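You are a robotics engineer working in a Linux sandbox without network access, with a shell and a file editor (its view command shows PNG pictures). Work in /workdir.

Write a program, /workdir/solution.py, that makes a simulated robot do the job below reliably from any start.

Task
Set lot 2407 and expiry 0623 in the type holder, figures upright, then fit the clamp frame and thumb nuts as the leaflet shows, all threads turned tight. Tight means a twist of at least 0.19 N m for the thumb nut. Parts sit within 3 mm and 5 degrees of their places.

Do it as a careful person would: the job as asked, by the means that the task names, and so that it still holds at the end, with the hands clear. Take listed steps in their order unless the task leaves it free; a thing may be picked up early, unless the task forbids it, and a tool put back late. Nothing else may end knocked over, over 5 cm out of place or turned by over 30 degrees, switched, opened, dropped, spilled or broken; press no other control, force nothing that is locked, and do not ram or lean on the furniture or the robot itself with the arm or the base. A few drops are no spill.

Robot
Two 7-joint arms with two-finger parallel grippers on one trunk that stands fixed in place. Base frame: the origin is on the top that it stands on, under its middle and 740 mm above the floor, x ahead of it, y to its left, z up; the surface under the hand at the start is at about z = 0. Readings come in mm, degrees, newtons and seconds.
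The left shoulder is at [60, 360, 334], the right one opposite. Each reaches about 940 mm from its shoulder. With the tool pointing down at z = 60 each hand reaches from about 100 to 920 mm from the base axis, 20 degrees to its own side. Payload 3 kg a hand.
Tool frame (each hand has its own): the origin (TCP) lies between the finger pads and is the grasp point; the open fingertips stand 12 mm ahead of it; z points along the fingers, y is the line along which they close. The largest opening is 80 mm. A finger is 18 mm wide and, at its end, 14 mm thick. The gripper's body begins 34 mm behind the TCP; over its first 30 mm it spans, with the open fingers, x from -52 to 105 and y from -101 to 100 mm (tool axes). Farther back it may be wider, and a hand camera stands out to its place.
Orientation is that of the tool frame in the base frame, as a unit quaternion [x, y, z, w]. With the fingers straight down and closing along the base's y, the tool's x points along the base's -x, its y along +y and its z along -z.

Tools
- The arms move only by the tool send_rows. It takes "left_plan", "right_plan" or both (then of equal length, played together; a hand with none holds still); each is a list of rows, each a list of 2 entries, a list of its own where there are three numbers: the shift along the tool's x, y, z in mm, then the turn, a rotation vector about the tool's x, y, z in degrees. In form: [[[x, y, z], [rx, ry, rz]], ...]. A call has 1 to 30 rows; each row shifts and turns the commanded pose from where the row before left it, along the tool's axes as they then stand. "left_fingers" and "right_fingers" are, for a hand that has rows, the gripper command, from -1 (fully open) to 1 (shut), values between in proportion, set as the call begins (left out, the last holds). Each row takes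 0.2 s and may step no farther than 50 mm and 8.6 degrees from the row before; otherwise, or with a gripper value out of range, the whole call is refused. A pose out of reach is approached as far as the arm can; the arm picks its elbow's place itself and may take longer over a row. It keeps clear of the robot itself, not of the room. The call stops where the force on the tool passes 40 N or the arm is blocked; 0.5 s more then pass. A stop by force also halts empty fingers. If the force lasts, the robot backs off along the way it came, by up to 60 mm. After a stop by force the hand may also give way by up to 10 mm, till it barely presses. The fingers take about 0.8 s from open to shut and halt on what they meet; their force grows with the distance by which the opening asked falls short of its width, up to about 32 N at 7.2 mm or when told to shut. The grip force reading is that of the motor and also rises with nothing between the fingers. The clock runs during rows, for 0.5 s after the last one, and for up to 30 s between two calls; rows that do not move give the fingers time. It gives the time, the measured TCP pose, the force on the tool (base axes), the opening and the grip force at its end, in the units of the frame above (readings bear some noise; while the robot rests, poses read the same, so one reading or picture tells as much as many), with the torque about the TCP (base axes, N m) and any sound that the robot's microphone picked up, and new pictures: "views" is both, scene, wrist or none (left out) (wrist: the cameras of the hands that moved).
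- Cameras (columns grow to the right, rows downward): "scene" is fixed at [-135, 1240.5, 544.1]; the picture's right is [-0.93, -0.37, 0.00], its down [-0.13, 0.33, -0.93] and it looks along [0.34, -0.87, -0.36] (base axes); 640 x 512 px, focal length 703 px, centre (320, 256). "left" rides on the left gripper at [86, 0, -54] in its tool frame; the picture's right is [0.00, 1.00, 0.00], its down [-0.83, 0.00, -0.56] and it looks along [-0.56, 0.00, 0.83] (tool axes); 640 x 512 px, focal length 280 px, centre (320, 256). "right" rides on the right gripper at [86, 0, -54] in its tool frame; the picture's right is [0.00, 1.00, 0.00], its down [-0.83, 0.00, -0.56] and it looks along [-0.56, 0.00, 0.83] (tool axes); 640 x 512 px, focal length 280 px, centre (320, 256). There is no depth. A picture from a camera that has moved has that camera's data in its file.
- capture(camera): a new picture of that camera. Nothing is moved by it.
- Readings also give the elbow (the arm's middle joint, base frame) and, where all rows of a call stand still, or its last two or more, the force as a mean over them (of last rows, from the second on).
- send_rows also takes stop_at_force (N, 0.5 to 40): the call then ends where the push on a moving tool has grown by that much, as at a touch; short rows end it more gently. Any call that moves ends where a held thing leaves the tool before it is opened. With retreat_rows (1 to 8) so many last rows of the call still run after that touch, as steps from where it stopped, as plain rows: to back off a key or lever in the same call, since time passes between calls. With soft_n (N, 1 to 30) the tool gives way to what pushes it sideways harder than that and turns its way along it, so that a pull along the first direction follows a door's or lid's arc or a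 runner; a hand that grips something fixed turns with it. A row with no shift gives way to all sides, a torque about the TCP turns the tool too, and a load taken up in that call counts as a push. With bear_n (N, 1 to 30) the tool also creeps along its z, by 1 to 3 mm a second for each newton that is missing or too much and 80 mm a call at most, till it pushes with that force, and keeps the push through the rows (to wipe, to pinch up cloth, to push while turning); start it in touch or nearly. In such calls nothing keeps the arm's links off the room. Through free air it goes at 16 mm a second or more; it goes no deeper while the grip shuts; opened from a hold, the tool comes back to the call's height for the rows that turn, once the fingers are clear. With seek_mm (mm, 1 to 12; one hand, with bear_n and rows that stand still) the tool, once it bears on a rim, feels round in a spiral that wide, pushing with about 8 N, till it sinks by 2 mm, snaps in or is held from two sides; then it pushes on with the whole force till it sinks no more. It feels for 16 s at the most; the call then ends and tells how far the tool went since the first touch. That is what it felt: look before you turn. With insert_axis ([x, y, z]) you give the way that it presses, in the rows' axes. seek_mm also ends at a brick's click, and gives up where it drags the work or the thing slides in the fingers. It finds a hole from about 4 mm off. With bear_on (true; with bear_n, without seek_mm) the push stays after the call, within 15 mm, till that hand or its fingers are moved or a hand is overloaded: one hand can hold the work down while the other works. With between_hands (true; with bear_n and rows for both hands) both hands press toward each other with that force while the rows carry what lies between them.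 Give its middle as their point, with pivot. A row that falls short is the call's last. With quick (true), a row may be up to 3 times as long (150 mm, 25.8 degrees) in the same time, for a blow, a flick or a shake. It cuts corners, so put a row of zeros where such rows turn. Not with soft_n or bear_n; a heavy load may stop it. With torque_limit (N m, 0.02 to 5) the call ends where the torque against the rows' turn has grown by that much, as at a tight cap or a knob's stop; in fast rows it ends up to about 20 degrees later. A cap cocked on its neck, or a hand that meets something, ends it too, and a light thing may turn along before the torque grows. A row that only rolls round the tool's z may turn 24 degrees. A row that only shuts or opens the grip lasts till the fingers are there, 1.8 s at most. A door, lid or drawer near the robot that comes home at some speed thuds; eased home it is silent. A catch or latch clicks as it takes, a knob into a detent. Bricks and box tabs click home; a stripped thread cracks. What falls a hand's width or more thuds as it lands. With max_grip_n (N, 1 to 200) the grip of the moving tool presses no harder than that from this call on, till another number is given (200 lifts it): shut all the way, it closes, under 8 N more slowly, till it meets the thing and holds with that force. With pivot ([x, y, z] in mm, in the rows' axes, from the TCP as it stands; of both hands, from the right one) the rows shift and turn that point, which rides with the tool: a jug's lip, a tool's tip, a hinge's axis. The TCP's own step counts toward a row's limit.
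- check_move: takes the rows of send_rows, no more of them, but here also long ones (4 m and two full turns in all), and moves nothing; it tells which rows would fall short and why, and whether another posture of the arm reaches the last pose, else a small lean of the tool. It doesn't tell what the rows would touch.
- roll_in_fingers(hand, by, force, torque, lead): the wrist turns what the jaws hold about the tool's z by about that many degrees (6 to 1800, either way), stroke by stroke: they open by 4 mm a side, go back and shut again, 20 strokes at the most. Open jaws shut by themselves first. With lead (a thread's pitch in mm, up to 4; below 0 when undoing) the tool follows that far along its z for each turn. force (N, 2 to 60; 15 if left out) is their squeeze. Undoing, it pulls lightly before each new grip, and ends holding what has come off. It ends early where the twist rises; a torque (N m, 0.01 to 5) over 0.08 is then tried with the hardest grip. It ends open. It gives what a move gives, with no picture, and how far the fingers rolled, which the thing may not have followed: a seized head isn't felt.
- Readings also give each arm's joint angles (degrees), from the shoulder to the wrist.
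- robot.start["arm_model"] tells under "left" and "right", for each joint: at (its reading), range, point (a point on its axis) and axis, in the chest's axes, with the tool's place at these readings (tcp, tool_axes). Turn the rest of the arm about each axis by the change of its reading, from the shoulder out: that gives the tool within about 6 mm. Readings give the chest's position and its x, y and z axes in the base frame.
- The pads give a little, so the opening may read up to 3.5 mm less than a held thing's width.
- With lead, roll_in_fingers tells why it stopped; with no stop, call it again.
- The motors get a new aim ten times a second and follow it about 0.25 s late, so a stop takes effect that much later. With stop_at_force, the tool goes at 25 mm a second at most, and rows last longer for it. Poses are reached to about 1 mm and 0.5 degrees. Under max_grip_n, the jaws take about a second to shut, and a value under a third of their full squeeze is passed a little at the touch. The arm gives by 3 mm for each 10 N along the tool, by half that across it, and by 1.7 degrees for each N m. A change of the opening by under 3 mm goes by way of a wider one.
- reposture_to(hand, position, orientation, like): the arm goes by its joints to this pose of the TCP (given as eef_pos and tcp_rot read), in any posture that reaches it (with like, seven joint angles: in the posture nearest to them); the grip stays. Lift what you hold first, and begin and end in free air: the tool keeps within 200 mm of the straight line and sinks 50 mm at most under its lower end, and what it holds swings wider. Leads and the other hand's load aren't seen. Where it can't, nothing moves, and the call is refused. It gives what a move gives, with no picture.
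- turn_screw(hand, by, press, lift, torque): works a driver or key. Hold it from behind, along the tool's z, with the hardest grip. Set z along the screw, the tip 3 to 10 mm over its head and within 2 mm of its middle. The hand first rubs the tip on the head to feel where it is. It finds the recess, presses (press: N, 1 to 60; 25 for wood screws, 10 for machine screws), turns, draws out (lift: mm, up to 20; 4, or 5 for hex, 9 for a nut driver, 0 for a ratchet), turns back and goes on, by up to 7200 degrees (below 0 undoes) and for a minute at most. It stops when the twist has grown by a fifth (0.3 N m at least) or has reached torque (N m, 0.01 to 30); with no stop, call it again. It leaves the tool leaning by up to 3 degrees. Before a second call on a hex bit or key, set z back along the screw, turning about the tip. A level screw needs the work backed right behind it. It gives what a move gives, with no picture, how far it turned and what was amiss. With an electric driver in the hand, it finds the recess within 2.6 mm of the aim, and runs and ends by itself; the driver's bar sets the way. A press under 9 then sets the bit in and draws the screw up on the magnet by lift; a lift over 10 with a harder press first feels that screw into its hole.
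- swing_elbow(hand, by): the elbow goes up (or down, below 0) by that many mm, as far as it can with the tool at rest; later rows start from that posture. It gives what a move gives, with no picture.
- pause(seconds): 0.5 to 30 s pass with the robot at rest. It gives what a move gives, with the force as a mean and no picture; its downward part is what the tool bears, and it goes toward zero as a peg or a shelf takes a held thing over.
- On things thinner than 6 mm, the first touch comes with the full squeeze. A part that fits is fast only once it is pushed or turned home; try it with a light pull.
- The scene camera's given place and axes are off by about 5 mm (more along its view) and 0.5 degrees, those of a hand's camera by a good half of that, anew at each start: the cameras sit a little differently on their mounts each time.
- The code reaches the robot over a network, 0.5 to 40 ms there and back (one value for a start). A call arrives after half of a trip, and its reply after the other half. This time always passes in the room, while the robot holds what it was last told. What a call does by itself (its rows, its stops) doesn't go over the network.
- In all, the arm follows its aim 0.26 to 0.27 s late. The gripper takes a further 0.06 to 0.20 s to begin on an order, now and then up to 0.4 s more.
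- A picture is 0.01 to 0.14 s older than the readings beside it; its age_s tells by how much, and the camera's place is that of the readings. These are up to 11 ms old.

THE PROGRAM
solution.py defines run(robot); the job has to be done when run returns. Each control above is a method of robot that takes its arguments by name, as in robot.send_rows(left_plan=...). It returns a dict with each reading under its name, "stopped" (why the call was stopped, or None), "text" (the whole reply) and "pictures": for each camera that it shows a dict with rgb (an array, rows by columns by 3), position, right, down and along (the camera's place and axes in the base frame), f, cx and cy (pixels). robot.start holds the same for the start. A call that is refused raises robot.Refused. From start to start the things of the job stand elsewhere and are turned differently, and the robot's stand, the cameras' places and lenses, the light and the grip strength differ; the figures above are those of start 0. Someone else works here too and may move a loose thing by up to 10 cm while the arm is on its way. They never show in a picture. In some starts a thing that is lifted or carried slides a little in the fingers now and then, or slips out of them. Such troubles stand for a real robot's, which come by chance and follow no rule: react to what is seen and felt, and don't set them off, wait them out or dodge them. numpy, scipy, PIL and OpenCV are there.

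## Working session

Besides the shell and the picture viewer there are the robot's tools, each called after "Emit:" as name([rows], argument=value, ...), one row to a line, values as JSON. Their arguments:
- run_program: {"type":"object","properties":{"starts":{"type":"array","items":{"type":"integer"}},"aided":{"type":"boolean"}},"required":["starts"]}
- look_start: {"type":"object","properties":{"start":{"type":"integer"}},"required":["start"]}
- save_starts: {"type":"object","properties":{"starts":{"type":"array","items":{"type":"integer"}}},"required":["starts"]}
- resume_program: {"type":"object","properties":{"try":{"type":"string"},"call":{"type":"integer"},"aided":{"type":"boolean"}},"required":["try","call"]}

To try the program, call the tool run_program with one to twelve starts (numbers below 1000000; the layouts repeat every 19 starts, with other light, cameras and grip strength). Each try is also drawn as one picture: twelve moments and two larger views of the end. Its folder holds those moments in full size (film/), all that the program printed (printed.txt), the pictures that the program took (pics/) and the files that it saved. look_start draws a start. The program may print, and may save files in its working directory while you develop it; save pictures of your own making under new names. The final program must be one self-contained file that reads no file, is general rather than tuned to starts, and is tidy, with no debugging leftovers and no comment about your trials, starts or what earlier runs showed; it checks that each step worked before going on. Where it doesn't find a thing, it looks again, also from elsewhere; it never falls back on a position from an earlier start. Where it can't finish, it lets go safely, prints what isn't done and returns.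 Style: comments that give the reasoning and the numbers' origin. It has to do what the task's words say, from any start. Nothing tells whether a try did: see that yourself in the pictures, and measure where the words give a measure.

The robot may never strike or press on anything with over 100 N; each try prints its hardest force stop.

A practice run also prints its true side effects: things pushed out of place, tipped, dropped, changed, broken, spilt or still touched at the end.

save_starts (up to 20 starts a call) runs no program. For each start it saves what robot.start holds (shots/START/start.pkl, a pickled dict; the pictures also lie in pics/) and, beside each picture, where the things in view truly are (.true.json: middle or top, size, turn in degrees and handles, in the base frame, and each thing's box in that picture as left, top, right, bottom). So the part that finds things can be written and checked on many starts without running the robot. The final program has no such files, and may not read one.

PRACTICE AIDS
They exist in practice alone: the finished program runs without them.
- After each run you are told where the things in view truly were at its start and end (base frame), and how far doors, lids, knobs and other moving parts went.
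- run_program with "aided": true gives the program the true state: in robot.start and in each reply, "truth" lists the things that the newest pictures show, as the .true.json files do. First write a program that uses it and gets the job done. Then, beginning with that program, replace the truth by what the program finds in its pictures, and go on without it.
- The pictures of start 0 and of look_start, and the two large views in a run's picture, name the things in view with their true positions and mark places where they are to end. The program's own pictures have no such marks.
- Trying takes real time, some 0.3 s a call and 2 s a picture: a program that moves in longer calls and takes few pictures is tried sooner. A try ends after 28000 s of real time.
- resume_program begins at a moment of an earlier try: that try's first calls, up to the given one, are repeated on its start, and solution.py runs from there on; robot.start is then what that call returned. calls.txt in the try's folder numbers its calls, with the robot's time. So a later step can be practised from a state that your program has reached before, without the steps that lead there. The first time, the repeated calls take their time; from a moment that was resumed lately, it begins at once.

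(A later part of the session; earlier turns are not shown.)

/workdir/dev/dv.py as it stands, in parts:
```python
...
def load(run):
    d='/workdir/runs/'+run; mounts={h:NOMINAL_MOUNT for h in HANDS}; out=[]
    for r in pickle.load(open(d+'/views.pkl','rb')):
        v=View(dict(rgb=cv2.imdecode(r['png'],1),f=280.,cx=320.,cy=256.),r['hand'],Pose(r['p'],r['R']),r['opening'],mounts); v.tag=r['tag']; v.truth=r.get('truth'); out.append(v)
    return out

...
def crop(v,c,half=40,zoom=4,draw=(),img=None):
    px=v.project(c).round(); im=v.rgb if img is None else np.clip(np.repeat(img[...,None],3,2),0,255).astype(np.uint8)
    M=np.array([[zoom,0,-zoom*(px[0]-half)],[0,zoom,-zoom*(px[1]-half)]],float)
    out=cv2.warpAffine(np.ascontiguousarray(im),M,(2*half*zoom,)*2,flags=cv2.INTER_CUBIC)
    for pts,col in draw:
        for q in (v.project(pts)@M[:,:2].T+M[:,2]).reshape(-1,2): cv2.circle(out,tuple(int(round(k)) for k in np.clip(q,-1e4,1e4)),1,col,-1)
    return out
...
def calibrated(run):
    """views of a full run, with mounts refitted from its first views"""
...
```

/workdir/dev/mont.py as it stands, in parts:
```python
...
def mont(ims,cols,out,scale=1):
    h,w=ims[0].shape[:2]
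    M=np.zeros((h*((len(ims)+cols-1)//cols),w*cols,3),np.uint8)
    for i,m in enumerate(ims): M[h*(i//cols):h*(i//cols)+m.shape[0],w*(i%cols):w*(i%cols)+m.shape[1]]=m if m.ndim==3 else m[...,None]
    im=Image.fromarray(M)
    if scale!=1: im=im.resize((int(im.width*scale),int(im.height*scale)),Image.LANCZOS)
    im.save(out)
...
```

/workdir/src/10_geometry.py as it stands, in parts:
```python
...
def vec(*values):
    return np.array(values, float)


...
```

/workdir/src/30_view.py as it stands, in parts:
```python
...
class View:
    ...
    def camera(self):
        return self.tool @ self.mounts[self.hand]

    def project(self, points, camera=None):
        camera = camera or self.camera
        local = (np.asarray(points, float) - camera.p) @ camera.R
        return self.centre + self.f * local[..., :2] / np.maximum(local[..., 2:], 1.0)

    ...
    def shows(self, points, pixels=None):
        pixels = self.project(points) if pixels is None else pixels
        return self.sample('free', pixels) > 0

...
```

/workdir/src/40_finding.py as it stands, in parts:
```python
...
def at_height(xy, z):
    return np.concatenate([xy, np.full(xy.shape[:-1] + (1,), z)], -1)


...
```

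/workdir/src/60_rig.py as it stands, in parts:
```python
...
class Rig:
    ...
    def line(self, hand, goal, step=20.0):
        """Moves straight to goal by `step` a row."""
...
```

Emit:
run_program(starts=[25,36,37,29,30,31,22,34], aided=true)

```text
start 25: the program ran to its end; ended at 106 s after 40 calls; force stops 0; side effects: none; picture: runs/022_start25/film.png
truly, at the start (base frame, mm): figure two type middle [280.0, 229.0, 14.0], turned -52.0 degrees; figure four type middle [329.0, 176.0, 14.0], turned -134.0 degrees; figure zero type middle [394.0, -270.0, 14.0], turned -35.0 degrees; figure seven type middle [329.0, -325.0, 14.0], turned 113.0 degrees; figure zero type middle [305.0, -189.0, 14.0], turned 8.0 degrees; figure six type middle [267.0, -60.0, 7.0], turned -33.0 degrees; figure two type middle [126.0, 193.0, 14.0], turned 177.0 degrees; figure three type middle [263.0, -157.0, 14.0], turned -39.0 degrees; blue clamp frame middle [283.0, -498.0, 18.0], turned -71.0 degrees; thumb nut middle [128.0, -258.0, 9.0], turned -4.0 degrees; thumb nut middle [284.0, -250.0, 9.0], turned -102.0 degrees; code leaflet middle [545.0, -175.0, 133.0], turned -91.0 degrees; figure one type middle [364.0, -5.0, 22.0], turned -85.0 degrees; type board middle [340.0, -23.0, 7.0], turned -85.0 degrees; figure eight type middle [322.0, -105.0, 22.0], turned -85.0 degrees; figure five type middle [314.0, -9.0, 22.0], turned -85.0 degrees
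truly, at the end (base frame, mm): figure two type middle [280.0, 229.0, 14.0], turned -52.0 degrees; figure four type middle [329.0, 176.0, 14.0], turned -134.0 degrees; figure zero type middle [394.0, -270.0, 14.0], turned -35.0 degrees; figure seven type middle [329.0, -325.0, 14.0], turned 113.0 degrees; figure zero type middle [305.0, -189.0, 14.0], turned 8.0 degrees; figure six type middle [267.0, -60.0, 7.0], turned -33.0 degrees; figure two type middle [126.0, 193.0, 14.0], turned 177.0 degrees; figure three type middle [263.0, -157.0, 14.0], turned -39.0 degrees; blue clamp frame middle [283.0, -498.0, 18.0], turned -71.0 degrees; thumb nut middle [128.0, -258.0, 9.0], turned -4.0 degrees; thumb nut middle [284.0, -250.0, 9.0], turned -102.0 degrees
0012234578fnt

start 36: the program ran to its end; ended at 97 s after 37 calls; force stops 0; side effects: none; picture: runs/022_start36/film.png
truly, at the start (base frame, mm): figure two type middle [350.0, -55.0, 14.0], turned 91.0 degrees; figure four type middle [190.0, 105.0, 7.0], turned 141.0 degrees; figure zero type middle [371.0, 9.0, 14.0], turned 106.0 degrees; figure seven type middle [538.0, 294.0, 14.0], turned -160.0 degrees; figure zero type middle [193.0, 250.0, 14.0], turned -21.0 degrees; figure six type middle [388.0, -32.0, 14.0], turned -153.0 degrees; figure two type middle [195.0, 190.0, 14.0], turned 72.0 degrees; figure three type middle [323.0, 46.0, 14.0], turned 152.0 degrees; blue clamp frame middle [396.0, -291.0, 18.0], turned -106.0 degrees; thumb nut middle [130.0, -118.0, 9.0], turned -6.0 degrees; thumb nut middle [404.0, -83.0, 9.0], turned -23.0 degrees; code leaflet middle [607.0, -56.0, 133.0], turned -90.0 degrees; type brush middle [635.0, 470.0, 17.0], turned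 -100.0 degrees; figure one type middle [390.0, 241.0, 22.0], turned -90.0 degrees; frame rest middle [396.0, -291.0, 7.0], turned -106.0 degrees; type board middle [365.0, 225.0, 7.0], turned -90.0 degrees
truly, at the end (base frame, mm): figure two type middle [350.0, -55.0, 14.0], turned 91.0 degrees; figure four type middle [190.0, 105.0, 7.0], turned 141.0 degrees; figure zero type middle [371.0, 9.0, 14.0], turned 106.0 degrees; figure seven type middle [538.0, 294.0, 14.0], turned -160.0 degrees; figure zero type middle [193.0, 250.0, 14.0], turned -21.0 degrees; figure six type middle [388.0, -32.0, 14.0], turned -153.0 degrees; figure two type middle [195.0, 190.0, 14.0], turned 72.0 degrees; figure three type middle [323.0, 46.0, 14.0], turned 152.0 degrees; blue clamp frame middle [396.0, -291.0, 18.0], turned -106.0 degrees; thumb nut middle [130.0, -118.0, 9.0], turned -6.0 degrees; thumb nut middle [404.0, -83.0, 9.0], turned -23.0 degrees
012235678fnntt

start 37: the program ran to its end; ended at 101 s after 38 calls; force stops 0; side effects: none; picture: runs/022_start37/film.png
truly, at the start (base frame, mm): figure two type middle [336.0, -93.0, 14.0], turned -142.0 degrees; figure four type middle [339.0, 18.0, 14.0], turned -23.0 degrees; figure zero type middle [424.0, -78.0, 14.0], turned 6.0 degrees; figure seven type middle [420.0, 25.0, 14.0], turned -15.0 degrees; figure zero type middle [380.0, -57.0, 14.0], turned -96.0 degrees; figure six type middle [469.0, 145.0, 14.0], turned 58.0 degrees; figure two type middle [458.0, -126.0, 14.0], turned 61.0 degrees; figure three type middle [330.0, 341.0, 14.0], turned -69.0 degrees; blue clamp frame middle [453.0, -322.0, 18.0], turned -74.0 degrees; thumb nut middle [328.0, -278.0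, 9.0], turned -40.0 degrees; thumb nut middle [300.0, -169.0, 9.0], turned -10.0 degrees; frame rest middle [453.0, -322.0, 7.0], turned -74.0 degrees; code leaflet middle [620.0, -116.0, 133.0], turned -90.0 degrees; magnifying glass middle [635.0, -600.0, 9.0], turned -70.0 degrees; figure one type middle [390.0, 191.0, 22.0], turned -90.0 degrees; figure eight type middle [340.0, 95.0, 22.0], turned -90.0 degrees
truly, at the end (base frame, mm): figure two type middle [336.0, -93.0, 14.0], turned -142.0 degrees; figure four type middle [339.0, 18.0, 14.0], turned -23.0 degrees; figure zero type middle [424.0, -78.0, 14.0], turned 6.0 degrees; figure seven type middle [420.0, 25.0, 14.0], turned -15.0 degrees; figure zero type middle [380.0, -57.0, 14.0], turned -96.0 degrees; figure six type middle [469.0, 145.0, 14.0], turned 58.0 degrees; figure two type middle [458.0, -126.0, 14.0], turned 61.0 degrees; figure three type middle [330.0, 341.0, 14.0], turned -69.0 degrees; blue clamp frame middle [453.0, -322.0, 18.0], turned -74.0 degrees; thumb nut middle [328.0, -278.0, 9.0], turned -40.0 degrees; thumb nut middle [300.0, -169.0, 9.0], turned -10.0 degrees
00122345678fnn

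start 29: the program ran to its end; ended at 99 s after 37 calls; force stops 0; side effects: none; picture: runs/022_start29/film.png
truly, at the start (base frame, mm): figure two type middle [199.0, 208.0, 14.0], turned 46.0 degrees; figure four type middle [363.0, 7.0, 14.0], turned -150.0 degrees; figure zero type middle [307.0, 30.0, 7.0], turned 25.0 degrees; figure seven type middle [452.0, 36.0, 14.0], turned 54.0 degrees; figure zero type middle [362.0, 81.0, 14.0], turned -177.0 degrees; figure six type middle [187.0, -35.0, 7.0], turned 100.0 degrees; figure two type middle [329.0, 360.0, 14.0], turned -167.0 degrees; figure three type middle [481.0, 236.0, 14.0], turned -98.0 degrees; blue clamp frame middle [348.0, -353.0, 18.0], turned -117.0 degrees; thumb nut middle [150.0, -138.0, 9.0], turned -115.0 degrees; thumb nut middle [385.0, -131.0, 9.0], turned 129.0 degrees; code leaflet middle [594.0, -79.0, 133.0], turned -92.0 degrees; figure one type middle [390.0, 241.0, 22.0], turned -90.0 degrees; type brush middle [635.0, 470.0, 17.0], turned -100.0 degrees; figure five type middle [340.0, 241.0, 22.0], turned -90.0 degrees; type board middle [365.0, 225.0, 7.0], turned -90.0 degrees
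truly, at the end (base frame, mm): figure two type middle [199.0, 208.0, 14.0], turned 46.0 degrees; figure four type middle [363.0, 7.0, 14.0], turned -150.0 degrees; figure zero type middle [307.0, 30.0, 7.0], turned 25.0 degrees; figure seven type middle [452.0, 36.0, 14.0], turned 54.0 degrees; figure zero type middle [362.0, 81.0, 14.0], turned -177.0 degrees; figure six type middle [187.0, -35.0, 7.0], turned 100.0 degrees; figure two type middle [329.0, 360.0, 14.0], turned -167.0 degrees; figure three type middle [481.0, 236.0, 14.0], turned -98.0 degrees; blue clamp frame middle [348.0, -353.0, 18.0], turned -117.0 degrees; thumb nut middle [150.0, -138.0, 9.0], turned -115.0 degrees; thumb nut middle [385.0, -131.0, 9.0], turned 129.0 degrees
012234578fnntt

start 30: the program ran to its end; ended at 94 s after 37 calls; force stops 0; side effects: none; picture: runs/022_start30/film.png
truly, at the start (base frame, mm): figure two type middle [190.0, 146.0, 7.0], turned -38.0 degrees; figure four type middle [185.0, 317.0, 14.0], turned -175.0 degrees; figure zero type middle [377.0, 289.0, 14.0], turned -17.0 degrees; figure seven type middle [406.0, 168.0, 14.0], turned -110.0 degrees; figure zero type middle [452.0, 152.0, 14.0], turned 15.0 degrees; figure six type middle [268.0, 469.0, 14.0], turned -60.0 degrees; figure two type middle [365.0, 113.0, 14.0], turned -80.0 degrees; figure three type middle [166.0, 230.0, 14.0], turned 88.0 degrees; blue clamp frame middle [353.0, -49.0, 18.0], turned -119.0 degrees; thumb nut middle [97.0, -2.0, 9.0], turned -174.0 degrees; thumb nut middle [134.0, -221.0, 9.0], turned -161.0 degrees; figure one type middle [390.0, 441.0, 22.0], turned -90.0 degrees; code leaflet middle [599.0, 272.0, 133.0], turned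 -94.0 degrees; figure five type middle [340.0, 441.0, 22.0], turned -90.0 degrees; type board middle [365.0, 425.0, 7.0], turned -90.0 degrees; figure eight type middle [340.0, 345.0, 22.0], turned -90.0 degrees
truly, at the end (base frame, mm): figure two type middle [190.0, 146.0, 7.0], turned -38.0 degrees; figure four type middle [185.0, 317.0, 14.0], turned -175.0 degrees; figure zero type middle [377.0, 289.0, 14.0], turned -17.0 degrees; figure seven type middle [406.0, 168.0, 14.0], turned -110.0 degrees; figure zero type middle [452.0, 152.0, 14.0], turned 15.0 degrees; figure six type middle [268.0, 469.0, 14.0], turned -60.0 degrees; figure two type middle [365.0, 113.0, 14.0], turned -80.0 degrees; figure three type middle [166.0, 230.0, 14.0], turned 88.0 degrees; blue clamp frame middle [353.0, -49.0, 18.0], turned -119.0 degrees; thumb nut middle [97.0, -2.0, 9.0], turned -174.0 degrees; thumb nut middle [134.0, -221.0, 9.0], turned -161.0 degrees
0012345678fnnt

start 31: the program ran to its end; ended at 90 s after 37 calls; force stops 0; side effects: none; picture: runs/022_start31/film.png
truly, at the start (base frame, mm): figure two type middle [433.0, 88.0, 14.0], turned -171.0 degrees; figure four type middle [340.0, 509.0, 14.0], turned -19.0 degrees; figure zero type middle [338.0, 200.0, 14.0], turned 4.0 degrees; figure seven type middle [168.0, 313.0, 14.0], turned 148.0 degrees; figure zero type middle [202.0, 236.0, 14.0], turned -109.0 degrees; figure six type middle [256.0, 349.0, 14.0], turned -81.0 degrees; figure two type middle [307.0, 141.0, 7.0], turned -138.0 degrees; figure three type middle [438.0, 186.0, 14.0], turned 129.0 degrees; blue clamp frame middle [334.0, -192.0, 18.0], turned -74.0 degrees; thumb nut middle [300.0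, -21.0, 9.0], turned 125.0 degrees; thumb nut middle [154.0, -219.0, 9.0], turned -127.0 degrees; code leaflet middle [584.0, 16.0, 133.0], turned -92.0 degrees; figure one type middle [390.0, 341.0, 22.0], turned -90.0 degrees; type brush middle [635.0, 570.0, 17.0], turned -100.0 degrees; frame rest middle [334.0, -192.0, 7.0], turned -74.0 degrees; type board middle [365.0, 325.0, 7.0], turned -90.0 degrees
truly, at the end (base frame, mm): figure two type middle [433.0, 88.0, 14.0], turned -171.0 degrees; figure four type middle [340.0, 509.0, 14.0], turned -19.0 degrees; figure zero type middle [338.0, 200.0, 14.0], turned 4.0 degrees; figure seven type middle [168.0, 313.0, 14.0], turned 148.0 degrees; figure zero type middle [202.0, 236.0, 14.0], turned -109.0 degrees; figure six type middle [256.0, 349.0, 14.0], turned -81.0 degrees; figure two type middle [307.0, 141.0, 7.0], turned -138.0 degrees; figure three type middle [438.0, 186.0, 14.0], turned 129.0 degrees; blue clamp frame middle [334.0, -192.0, 18.0], turned -74.0 degrees; thumb nut middle [300.0, -21.0, 9.0], turned 125.0 degrees; thumb nut middle [154.0, -219.0, 9.0], turned -127.0 degrees
0012345678fnnt

start 22: the program ran to its end; ended at 99 s after 38 calls; force stops 0; side effects: none; picture: runs/022_start22/film.png
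truly, at the start (base frame, mm): figure four type middle [413.0, 128.0, 14.0], turned 41.0 degrees; figure zero type middle [95.0, -13.0, 14.0], turned -107.0 degrees; figure seven type middle [290.0, -29.0, 14.0], turned -116.0 degrees; figure zero type middle [492.0, 94.0, 14.0], turned 178.0 degrees; figure six type middle [349.0, -26.0, 14.0], turned -12.0 degrees; figure two type middle [399.0, -11.0, 14.0], turned 107.0 degrees; figure three type middle [234.0, 81.0, 14.0], turned 137.0 degrees; blue clamp frame middle [300.0, -331.0, 18.0], turned -85.0 degrees; thumb nut middle [222.0, -415.0, 9.0], turned -120.0 degrees; thumb nut middle [229.0, -292.0, 9.0], turned -50.0 degrees; code leaflet middle [539.0, -192.0, 133.0], turned -94.0 degrees; figure one type middle [340.0, 191.0, 22.0], turned -90.0 degrees; type board middle [315.0, 175.0, 7.0], turned -90.0 degrees; figure eight type middle [290.0, 95.0, 22.0], turned -90.0 degrees; figure five type middle [290.0, 191.0, 22.0], turned -90.0 degrees; type brush middle [585.0, 420.0, 17.0], turned -100.0 degrees
truly, at the end (base frame, mm): figure four type middle [413.0, 128.0, 14.0], turned 41.0 degrees; figure zero type middle [95.0, -13.0, 14.0], turned -107.0 degrees; figure seven type middle [290.0, -29.0, 14.0], turned -116.0 degrees; figure zero type middle [492.0, 94.0, 14.0], turned 178.0 degrees; figure six type middle [349.0, -26.0, 14.0], turned -12.0 degrees; figure two type middle [399.0, -11.0, 14.0], turned 107.0 degrees; figure three type middle [234.0, 81.0, 14.0], turned 137.0 degrees; blue clamp frame middle [300.0, -331.0, 18.0], turned -85.0 degrees; thumb nut middle [222.0, -415.0, 9.0], turned -120.0 degrees; thumb nut middle [229.0, -292.0, 9.0], turned -50.0 degrees
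00122345678fnn

start 34: the program ran to its end; ended at 94 s after 37 calls; force stops 0; side effects: none; picture: runs/022_start34/film.png
truly, at the start (base frame, mm): figure two type middle [263.0, 264.0, 14.0], turned -91.0 degrees; figure four type middle [229.0, 172.0, 22.0], turned -21.0 degrees; figure zero type middle [522.0, 338.0, 14.0], turned 75.0 degrees; figure seven type middle [425.0, 78.0, 14.0], turned 132.0 degrees; figure zero type middle [447.0, 271.0, 14.0], turned -23.0 degrees; figure six type middle [211.0, 432.0, 14.0], turned 143.0 degrees; figure two type middle [104.0, 203.0, 14.0], turned 15.0 degrees; figure three type middle [237.0, 322.0, 14.0], turned -29.0 degrees; blue clamp frame middle [289.0, -262.0, 18.0], turned -102.0 degrees; thumb nut middle [308.0, 0.0, 9.0], turned -47.0 degrees; thumb nut middle [377.0, 0.0, 9.0], turned -27.0 degrees; code leaflet middle [588.0, 29.0, 133.0], turned -85.0 degrees; figure one type middle [390.0, 341.0, 22.0], turned -90.0 degrees; figure five type middle [340.0, 341.0, 22.0], turned -90.0 degrees; type board middle [365.0, 325.0, 7.0], turned -90.0 degrees; type brush middle [635.0, 570.0, 17.0], turned -100.0 degrees
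truly, at the end (base frame, mm): figure two type middle [263.0, 264.0, 14.0], turned -91.0 degrees; figure four type middle [229.0, 172.0, 22.0], turned -21.0 degrees; figure zero type middle [522.0, 338.0, 14.0], turned 75.0 degrees; figure seven type middle [425.0, 78.0, 14.0], turned 132.0 degrees; figure zero type middle [447.0, 271.0, 14.0], turned -23.0 degrees; figure six type middle [211.0, 432.0, 14.0], turned 143.0 degrees; figure two type middle [104.0, 203.0, 14.0], turned 15.0 degrees; figure three type middle [237.0, 322.0, 14.0], turned -29.0 degrees; blue clamp frame middle [289.0, -262.0, 18.0], turned -102.0 degrees; thumb nut middle [308.0, 0.0, 9.0], turned -47.0 degrees; thumb nut middle [377.0, 0.0, 9.0], turned -27.0 degrees
00122345678fnn
```

```bash
cd /workdir; for s in 25 36 29; do grep -av -e ' photo ' runs/022_start$s/log.txt | cut -c1-160; done; python - <<'E'
import sys; sys.path.insert(0,'/workdir/dev')
from dv import *
V=load('022_start25'); mont([v.rgb for v in V[:12]],4,'/tmp/v/a.png')
E
cat dev/mont.py
```

```text
== withdrawing the hands
== finding the type holder
calibrated right [ 209.75 -200.     -0.  ] -0.02 0.86
calibrated left [ 209.93 -199.86    0.  ] -0.05 0.95
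PARTS [ 209.84 -199.93    0.  ] -0.0325921102224586 
  type 8 [ 322.99 -105.01   21.  ] [-0. -0.  1.] 
  type 5 [313.53  -9.28  21.  ] [0. 0. 1.] 
  type 1 [363.27  -4.82  21.  ] [0. 0. 1.] 
  frame None [ 283.31 -499.02   18.  ] [0. 0. 1.] 
  type None [267.59 -59.66   6.9 ] [-0.84  0.54  0.  ] 
  type 3 [ 262.88 -157.53   13.  ] [ 0. -0.  1.] 
  type 0 [ 394.19 -269.53   13.  ] [ 0. -0.  1.] 
  type 0 [ 304.71 -188.51   13.  ] [-0. -0.  1.] 
  type 7 [ 328.66 -325.6    13.  ] [-0.  0.  1.] 
  type 4 [329.85 175.74  13.  ] [-0. -0.  1.] 
  type 2 [279.79 228.81  13.  ] [-0. -0.  1.] 
  type 2 [126.86 193.22  13.  ] [-0.  0.  1.] 
  nut None [ 283.97 -250.37   12.  ] [-0. -0.  1.]
#38 STATE survey
cpu 40.109265965
== withdrawing the hands
== finding the type holder
calibrated right [259.95 -50.02  -0.  ] 0.12 0.91
calibrated left [260.   -49.75  -0.  ] -0.05 0.99
PARTS [259.97 -49.89   0.  ] 0.03486475185797178 
  type 8 [340.01 145.04  21.  ] [-0. -0.  1.] 
  type 5 [340.03 241.35  21.  ] [-0.  0.  1.] 
  type 1 [390.05 240.94  21.  ] [ 0. -0.  1.] 
  frame None [ 396.1  -291.66   18.  ] [0. 0. 1.] 
  type 2 [350.23 -55.48  13.  ] [-0. -0.  1.] 
  type 6 [388.34 -31.42  13.  ] [-0. -0.  1.] 
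  type None [190.32 104.32   6.9 ] [-0.75  0.66  0.  ] 
  type 2 [194.68 189.72  13.  ] [-0.  0.  1.] 
  type 0 [371.43   9.17  13.  ] [-0.  0.  1.] 
  type None [191.78 250.71   9.08] [-0.  0. -1.] 
  type 3 [322.83  45.54  13.  ] [-0.  0.  1.] 
  type 7 [538.08 293.95  13.  ] [-0. -0.  1.] 
  nut None [ 130.41 -118.39   12.  ] [-0.  0.  1.] 
  nut None [403.81 -82.93  12.  ] [-0. -0.  1.]
#36 STATE survey
cpu 39.268784958
== withdrawing the hands
== finding the type holder
calibrated right [260.06 -49.98   0.  ] 0.06 0.93
calibrated left [259.97 -49.93   0.  ] 0.12 0.86
PARTS [260.01 -49.95   0.  ] 0.08787522569990765 
  type 8 [340.23 145.15  21.  ] [0. 0. 1.] 
  type 5 [339.86 240.98  21.  ] [-0.  0.  1.] 
  type 1 [389.68 241.64  21.  ] [ 0. -0.  1.] 
  frame None [ 348.01 -353.27   18.  ] [-0. -0.  1.] 
  type None [187.7  -35.49   6.9 ] [-0.94  0.35  0.  ] 
  type 4 [363.14   7.67  13.  ] [-0. -0.  1.] 
  type 2 [198.82 208.46  13.  ] [ 0. -0.  1.] 
  type None [306.62  30.32   6.9 ] [ 0.3  -0.96  0.  ] 
  type 7 [452.58  36.19  13.  ] [-0. -0.  1.] 
  type 0 [361.68  81.73  13.  ] [-0. -0.  1.] 
  type 2 [328.97 360.29  13.  ] [-0. -0.  1.] 
  type 3 [481.18 236.58  13.  ] [-0. -0.  1.] 
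  nut None [ 150.39 -137.8    12.  ] [0. 0. 1.] 
  nut None [ 385.1 -131.4   12. ] [-0.  0.  1.]
#36 STATE survey
cpu 39.863959848
import pickle,numpy as np,sys
from PIL import Image
def mont(ims,cols,out,scale=1):
    h,w=ims[0].shape[:2]
    M=np.zeros((h*((len(ims)+cols-1)//cols),w*cols,3),np.uint8)
    for i,m in enumerate(ims): M[h*(i//cols):h*(i//cols)+m.shape[0],w*(i%cols):w*(i%cols)+m.shape[1]]=m if m.ndim==3 else m[...,None]
    im=Image.fromarray(M)
    if scale!=1: im=im.resize((int(im.width*scale),int(im.height*scale)),Image.LANCZOS)
    im.save(out)
if __name__=='__main__':
    mont([pickle.load(open(f'{n}.pkl','rb'))['rgb'] for n in sys.argv[3:]],int(sys.argv[2]),sys.argv[1])
```

View /tmp/v/a.png

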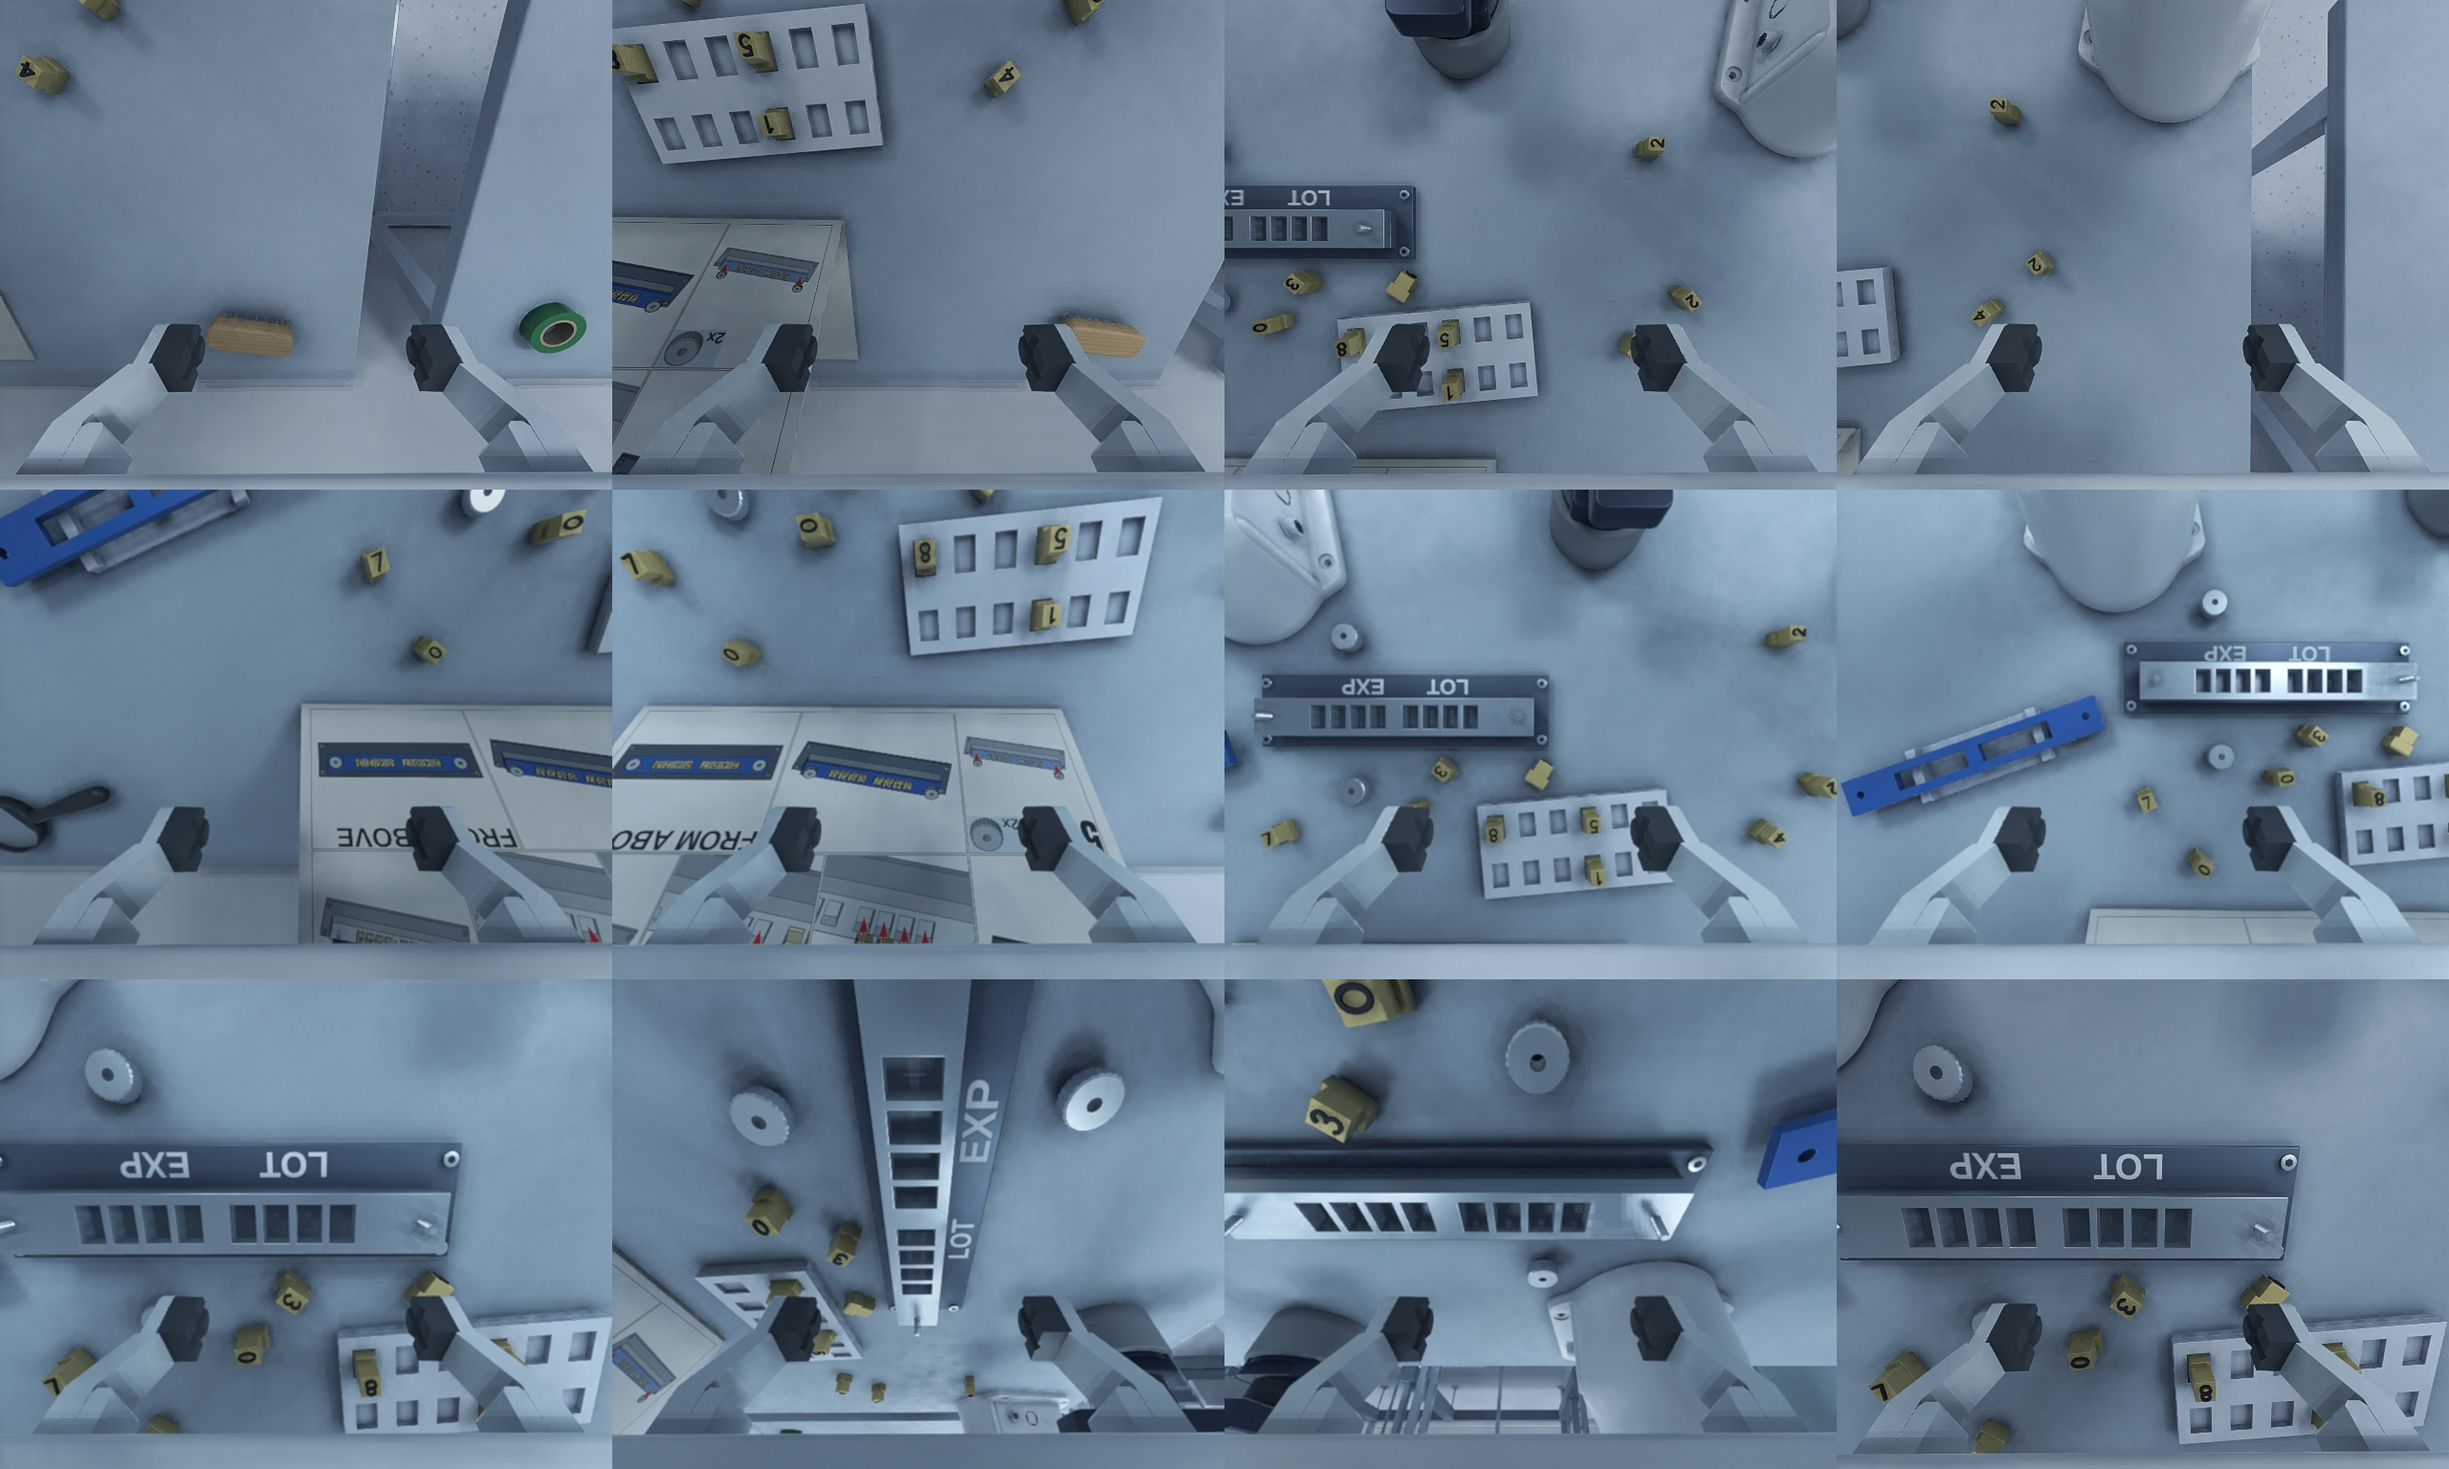

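```bash
cd /workdir && cat > /tmp/g.py <<'E'
import sys; sys.path.insert(0,'/workdir/dev')
from dv import *
V,H,n=calibrated('022_start25')
g=np.stack(np.meshgrid(np.arange(220,-60,-.5),np.arange(-200,-520,-.5),indexing='ij'),-1)
ims=[]
for k,z in ((7,0),(6,0),(10,0),(2,0),(3,0)):
    gg=g*(1,-1) if k in (2,3) else g
    px=V[k].project(at_height(gg,z)).astype(np.float32); im=cv2.remap(V[k].rgb,px[...,0],px[...,1],cv2.INTER_CUBIC)
    for x in range(-40,220,20): cv2.line(im,(0,(220-x)*2),(640,(220-x)*2),(255,0,0) if x==60 else (90,90,90),1)
    for y in range(200,520,20): cv2.line(im,((y-200)*2,0),((y-200)*2,560),(255,0,0) if y==360 else (90,90,90),1)
    ims.append(im); print(k,V[k].camera.p)
V,H,n=calibrated('022_start36')
c=vec(193,250,14); cs=[crop(v,c,35,3) for v in V[:n] if v.shows(c)]; print(len(cs))
m=np.zeros((560,640,3),np.uint8)
for i,a in enumerate(cs[:6]): m[i//3*210:i//3*210+210,i%3*210:i%3*210+210]=a
mont(ims+[m],3,'/tmp/v/a.png')
E
python /tmp/g.py
```

```text
7 [ 260.02 -330.85  288.33]
6 [224.56 -71.07 288.61]
10 [ 313.91 -247.33  142.9 ]
2 [221.71  69.2  285.08]
3 [257.41 328.9  285.27]
3
```

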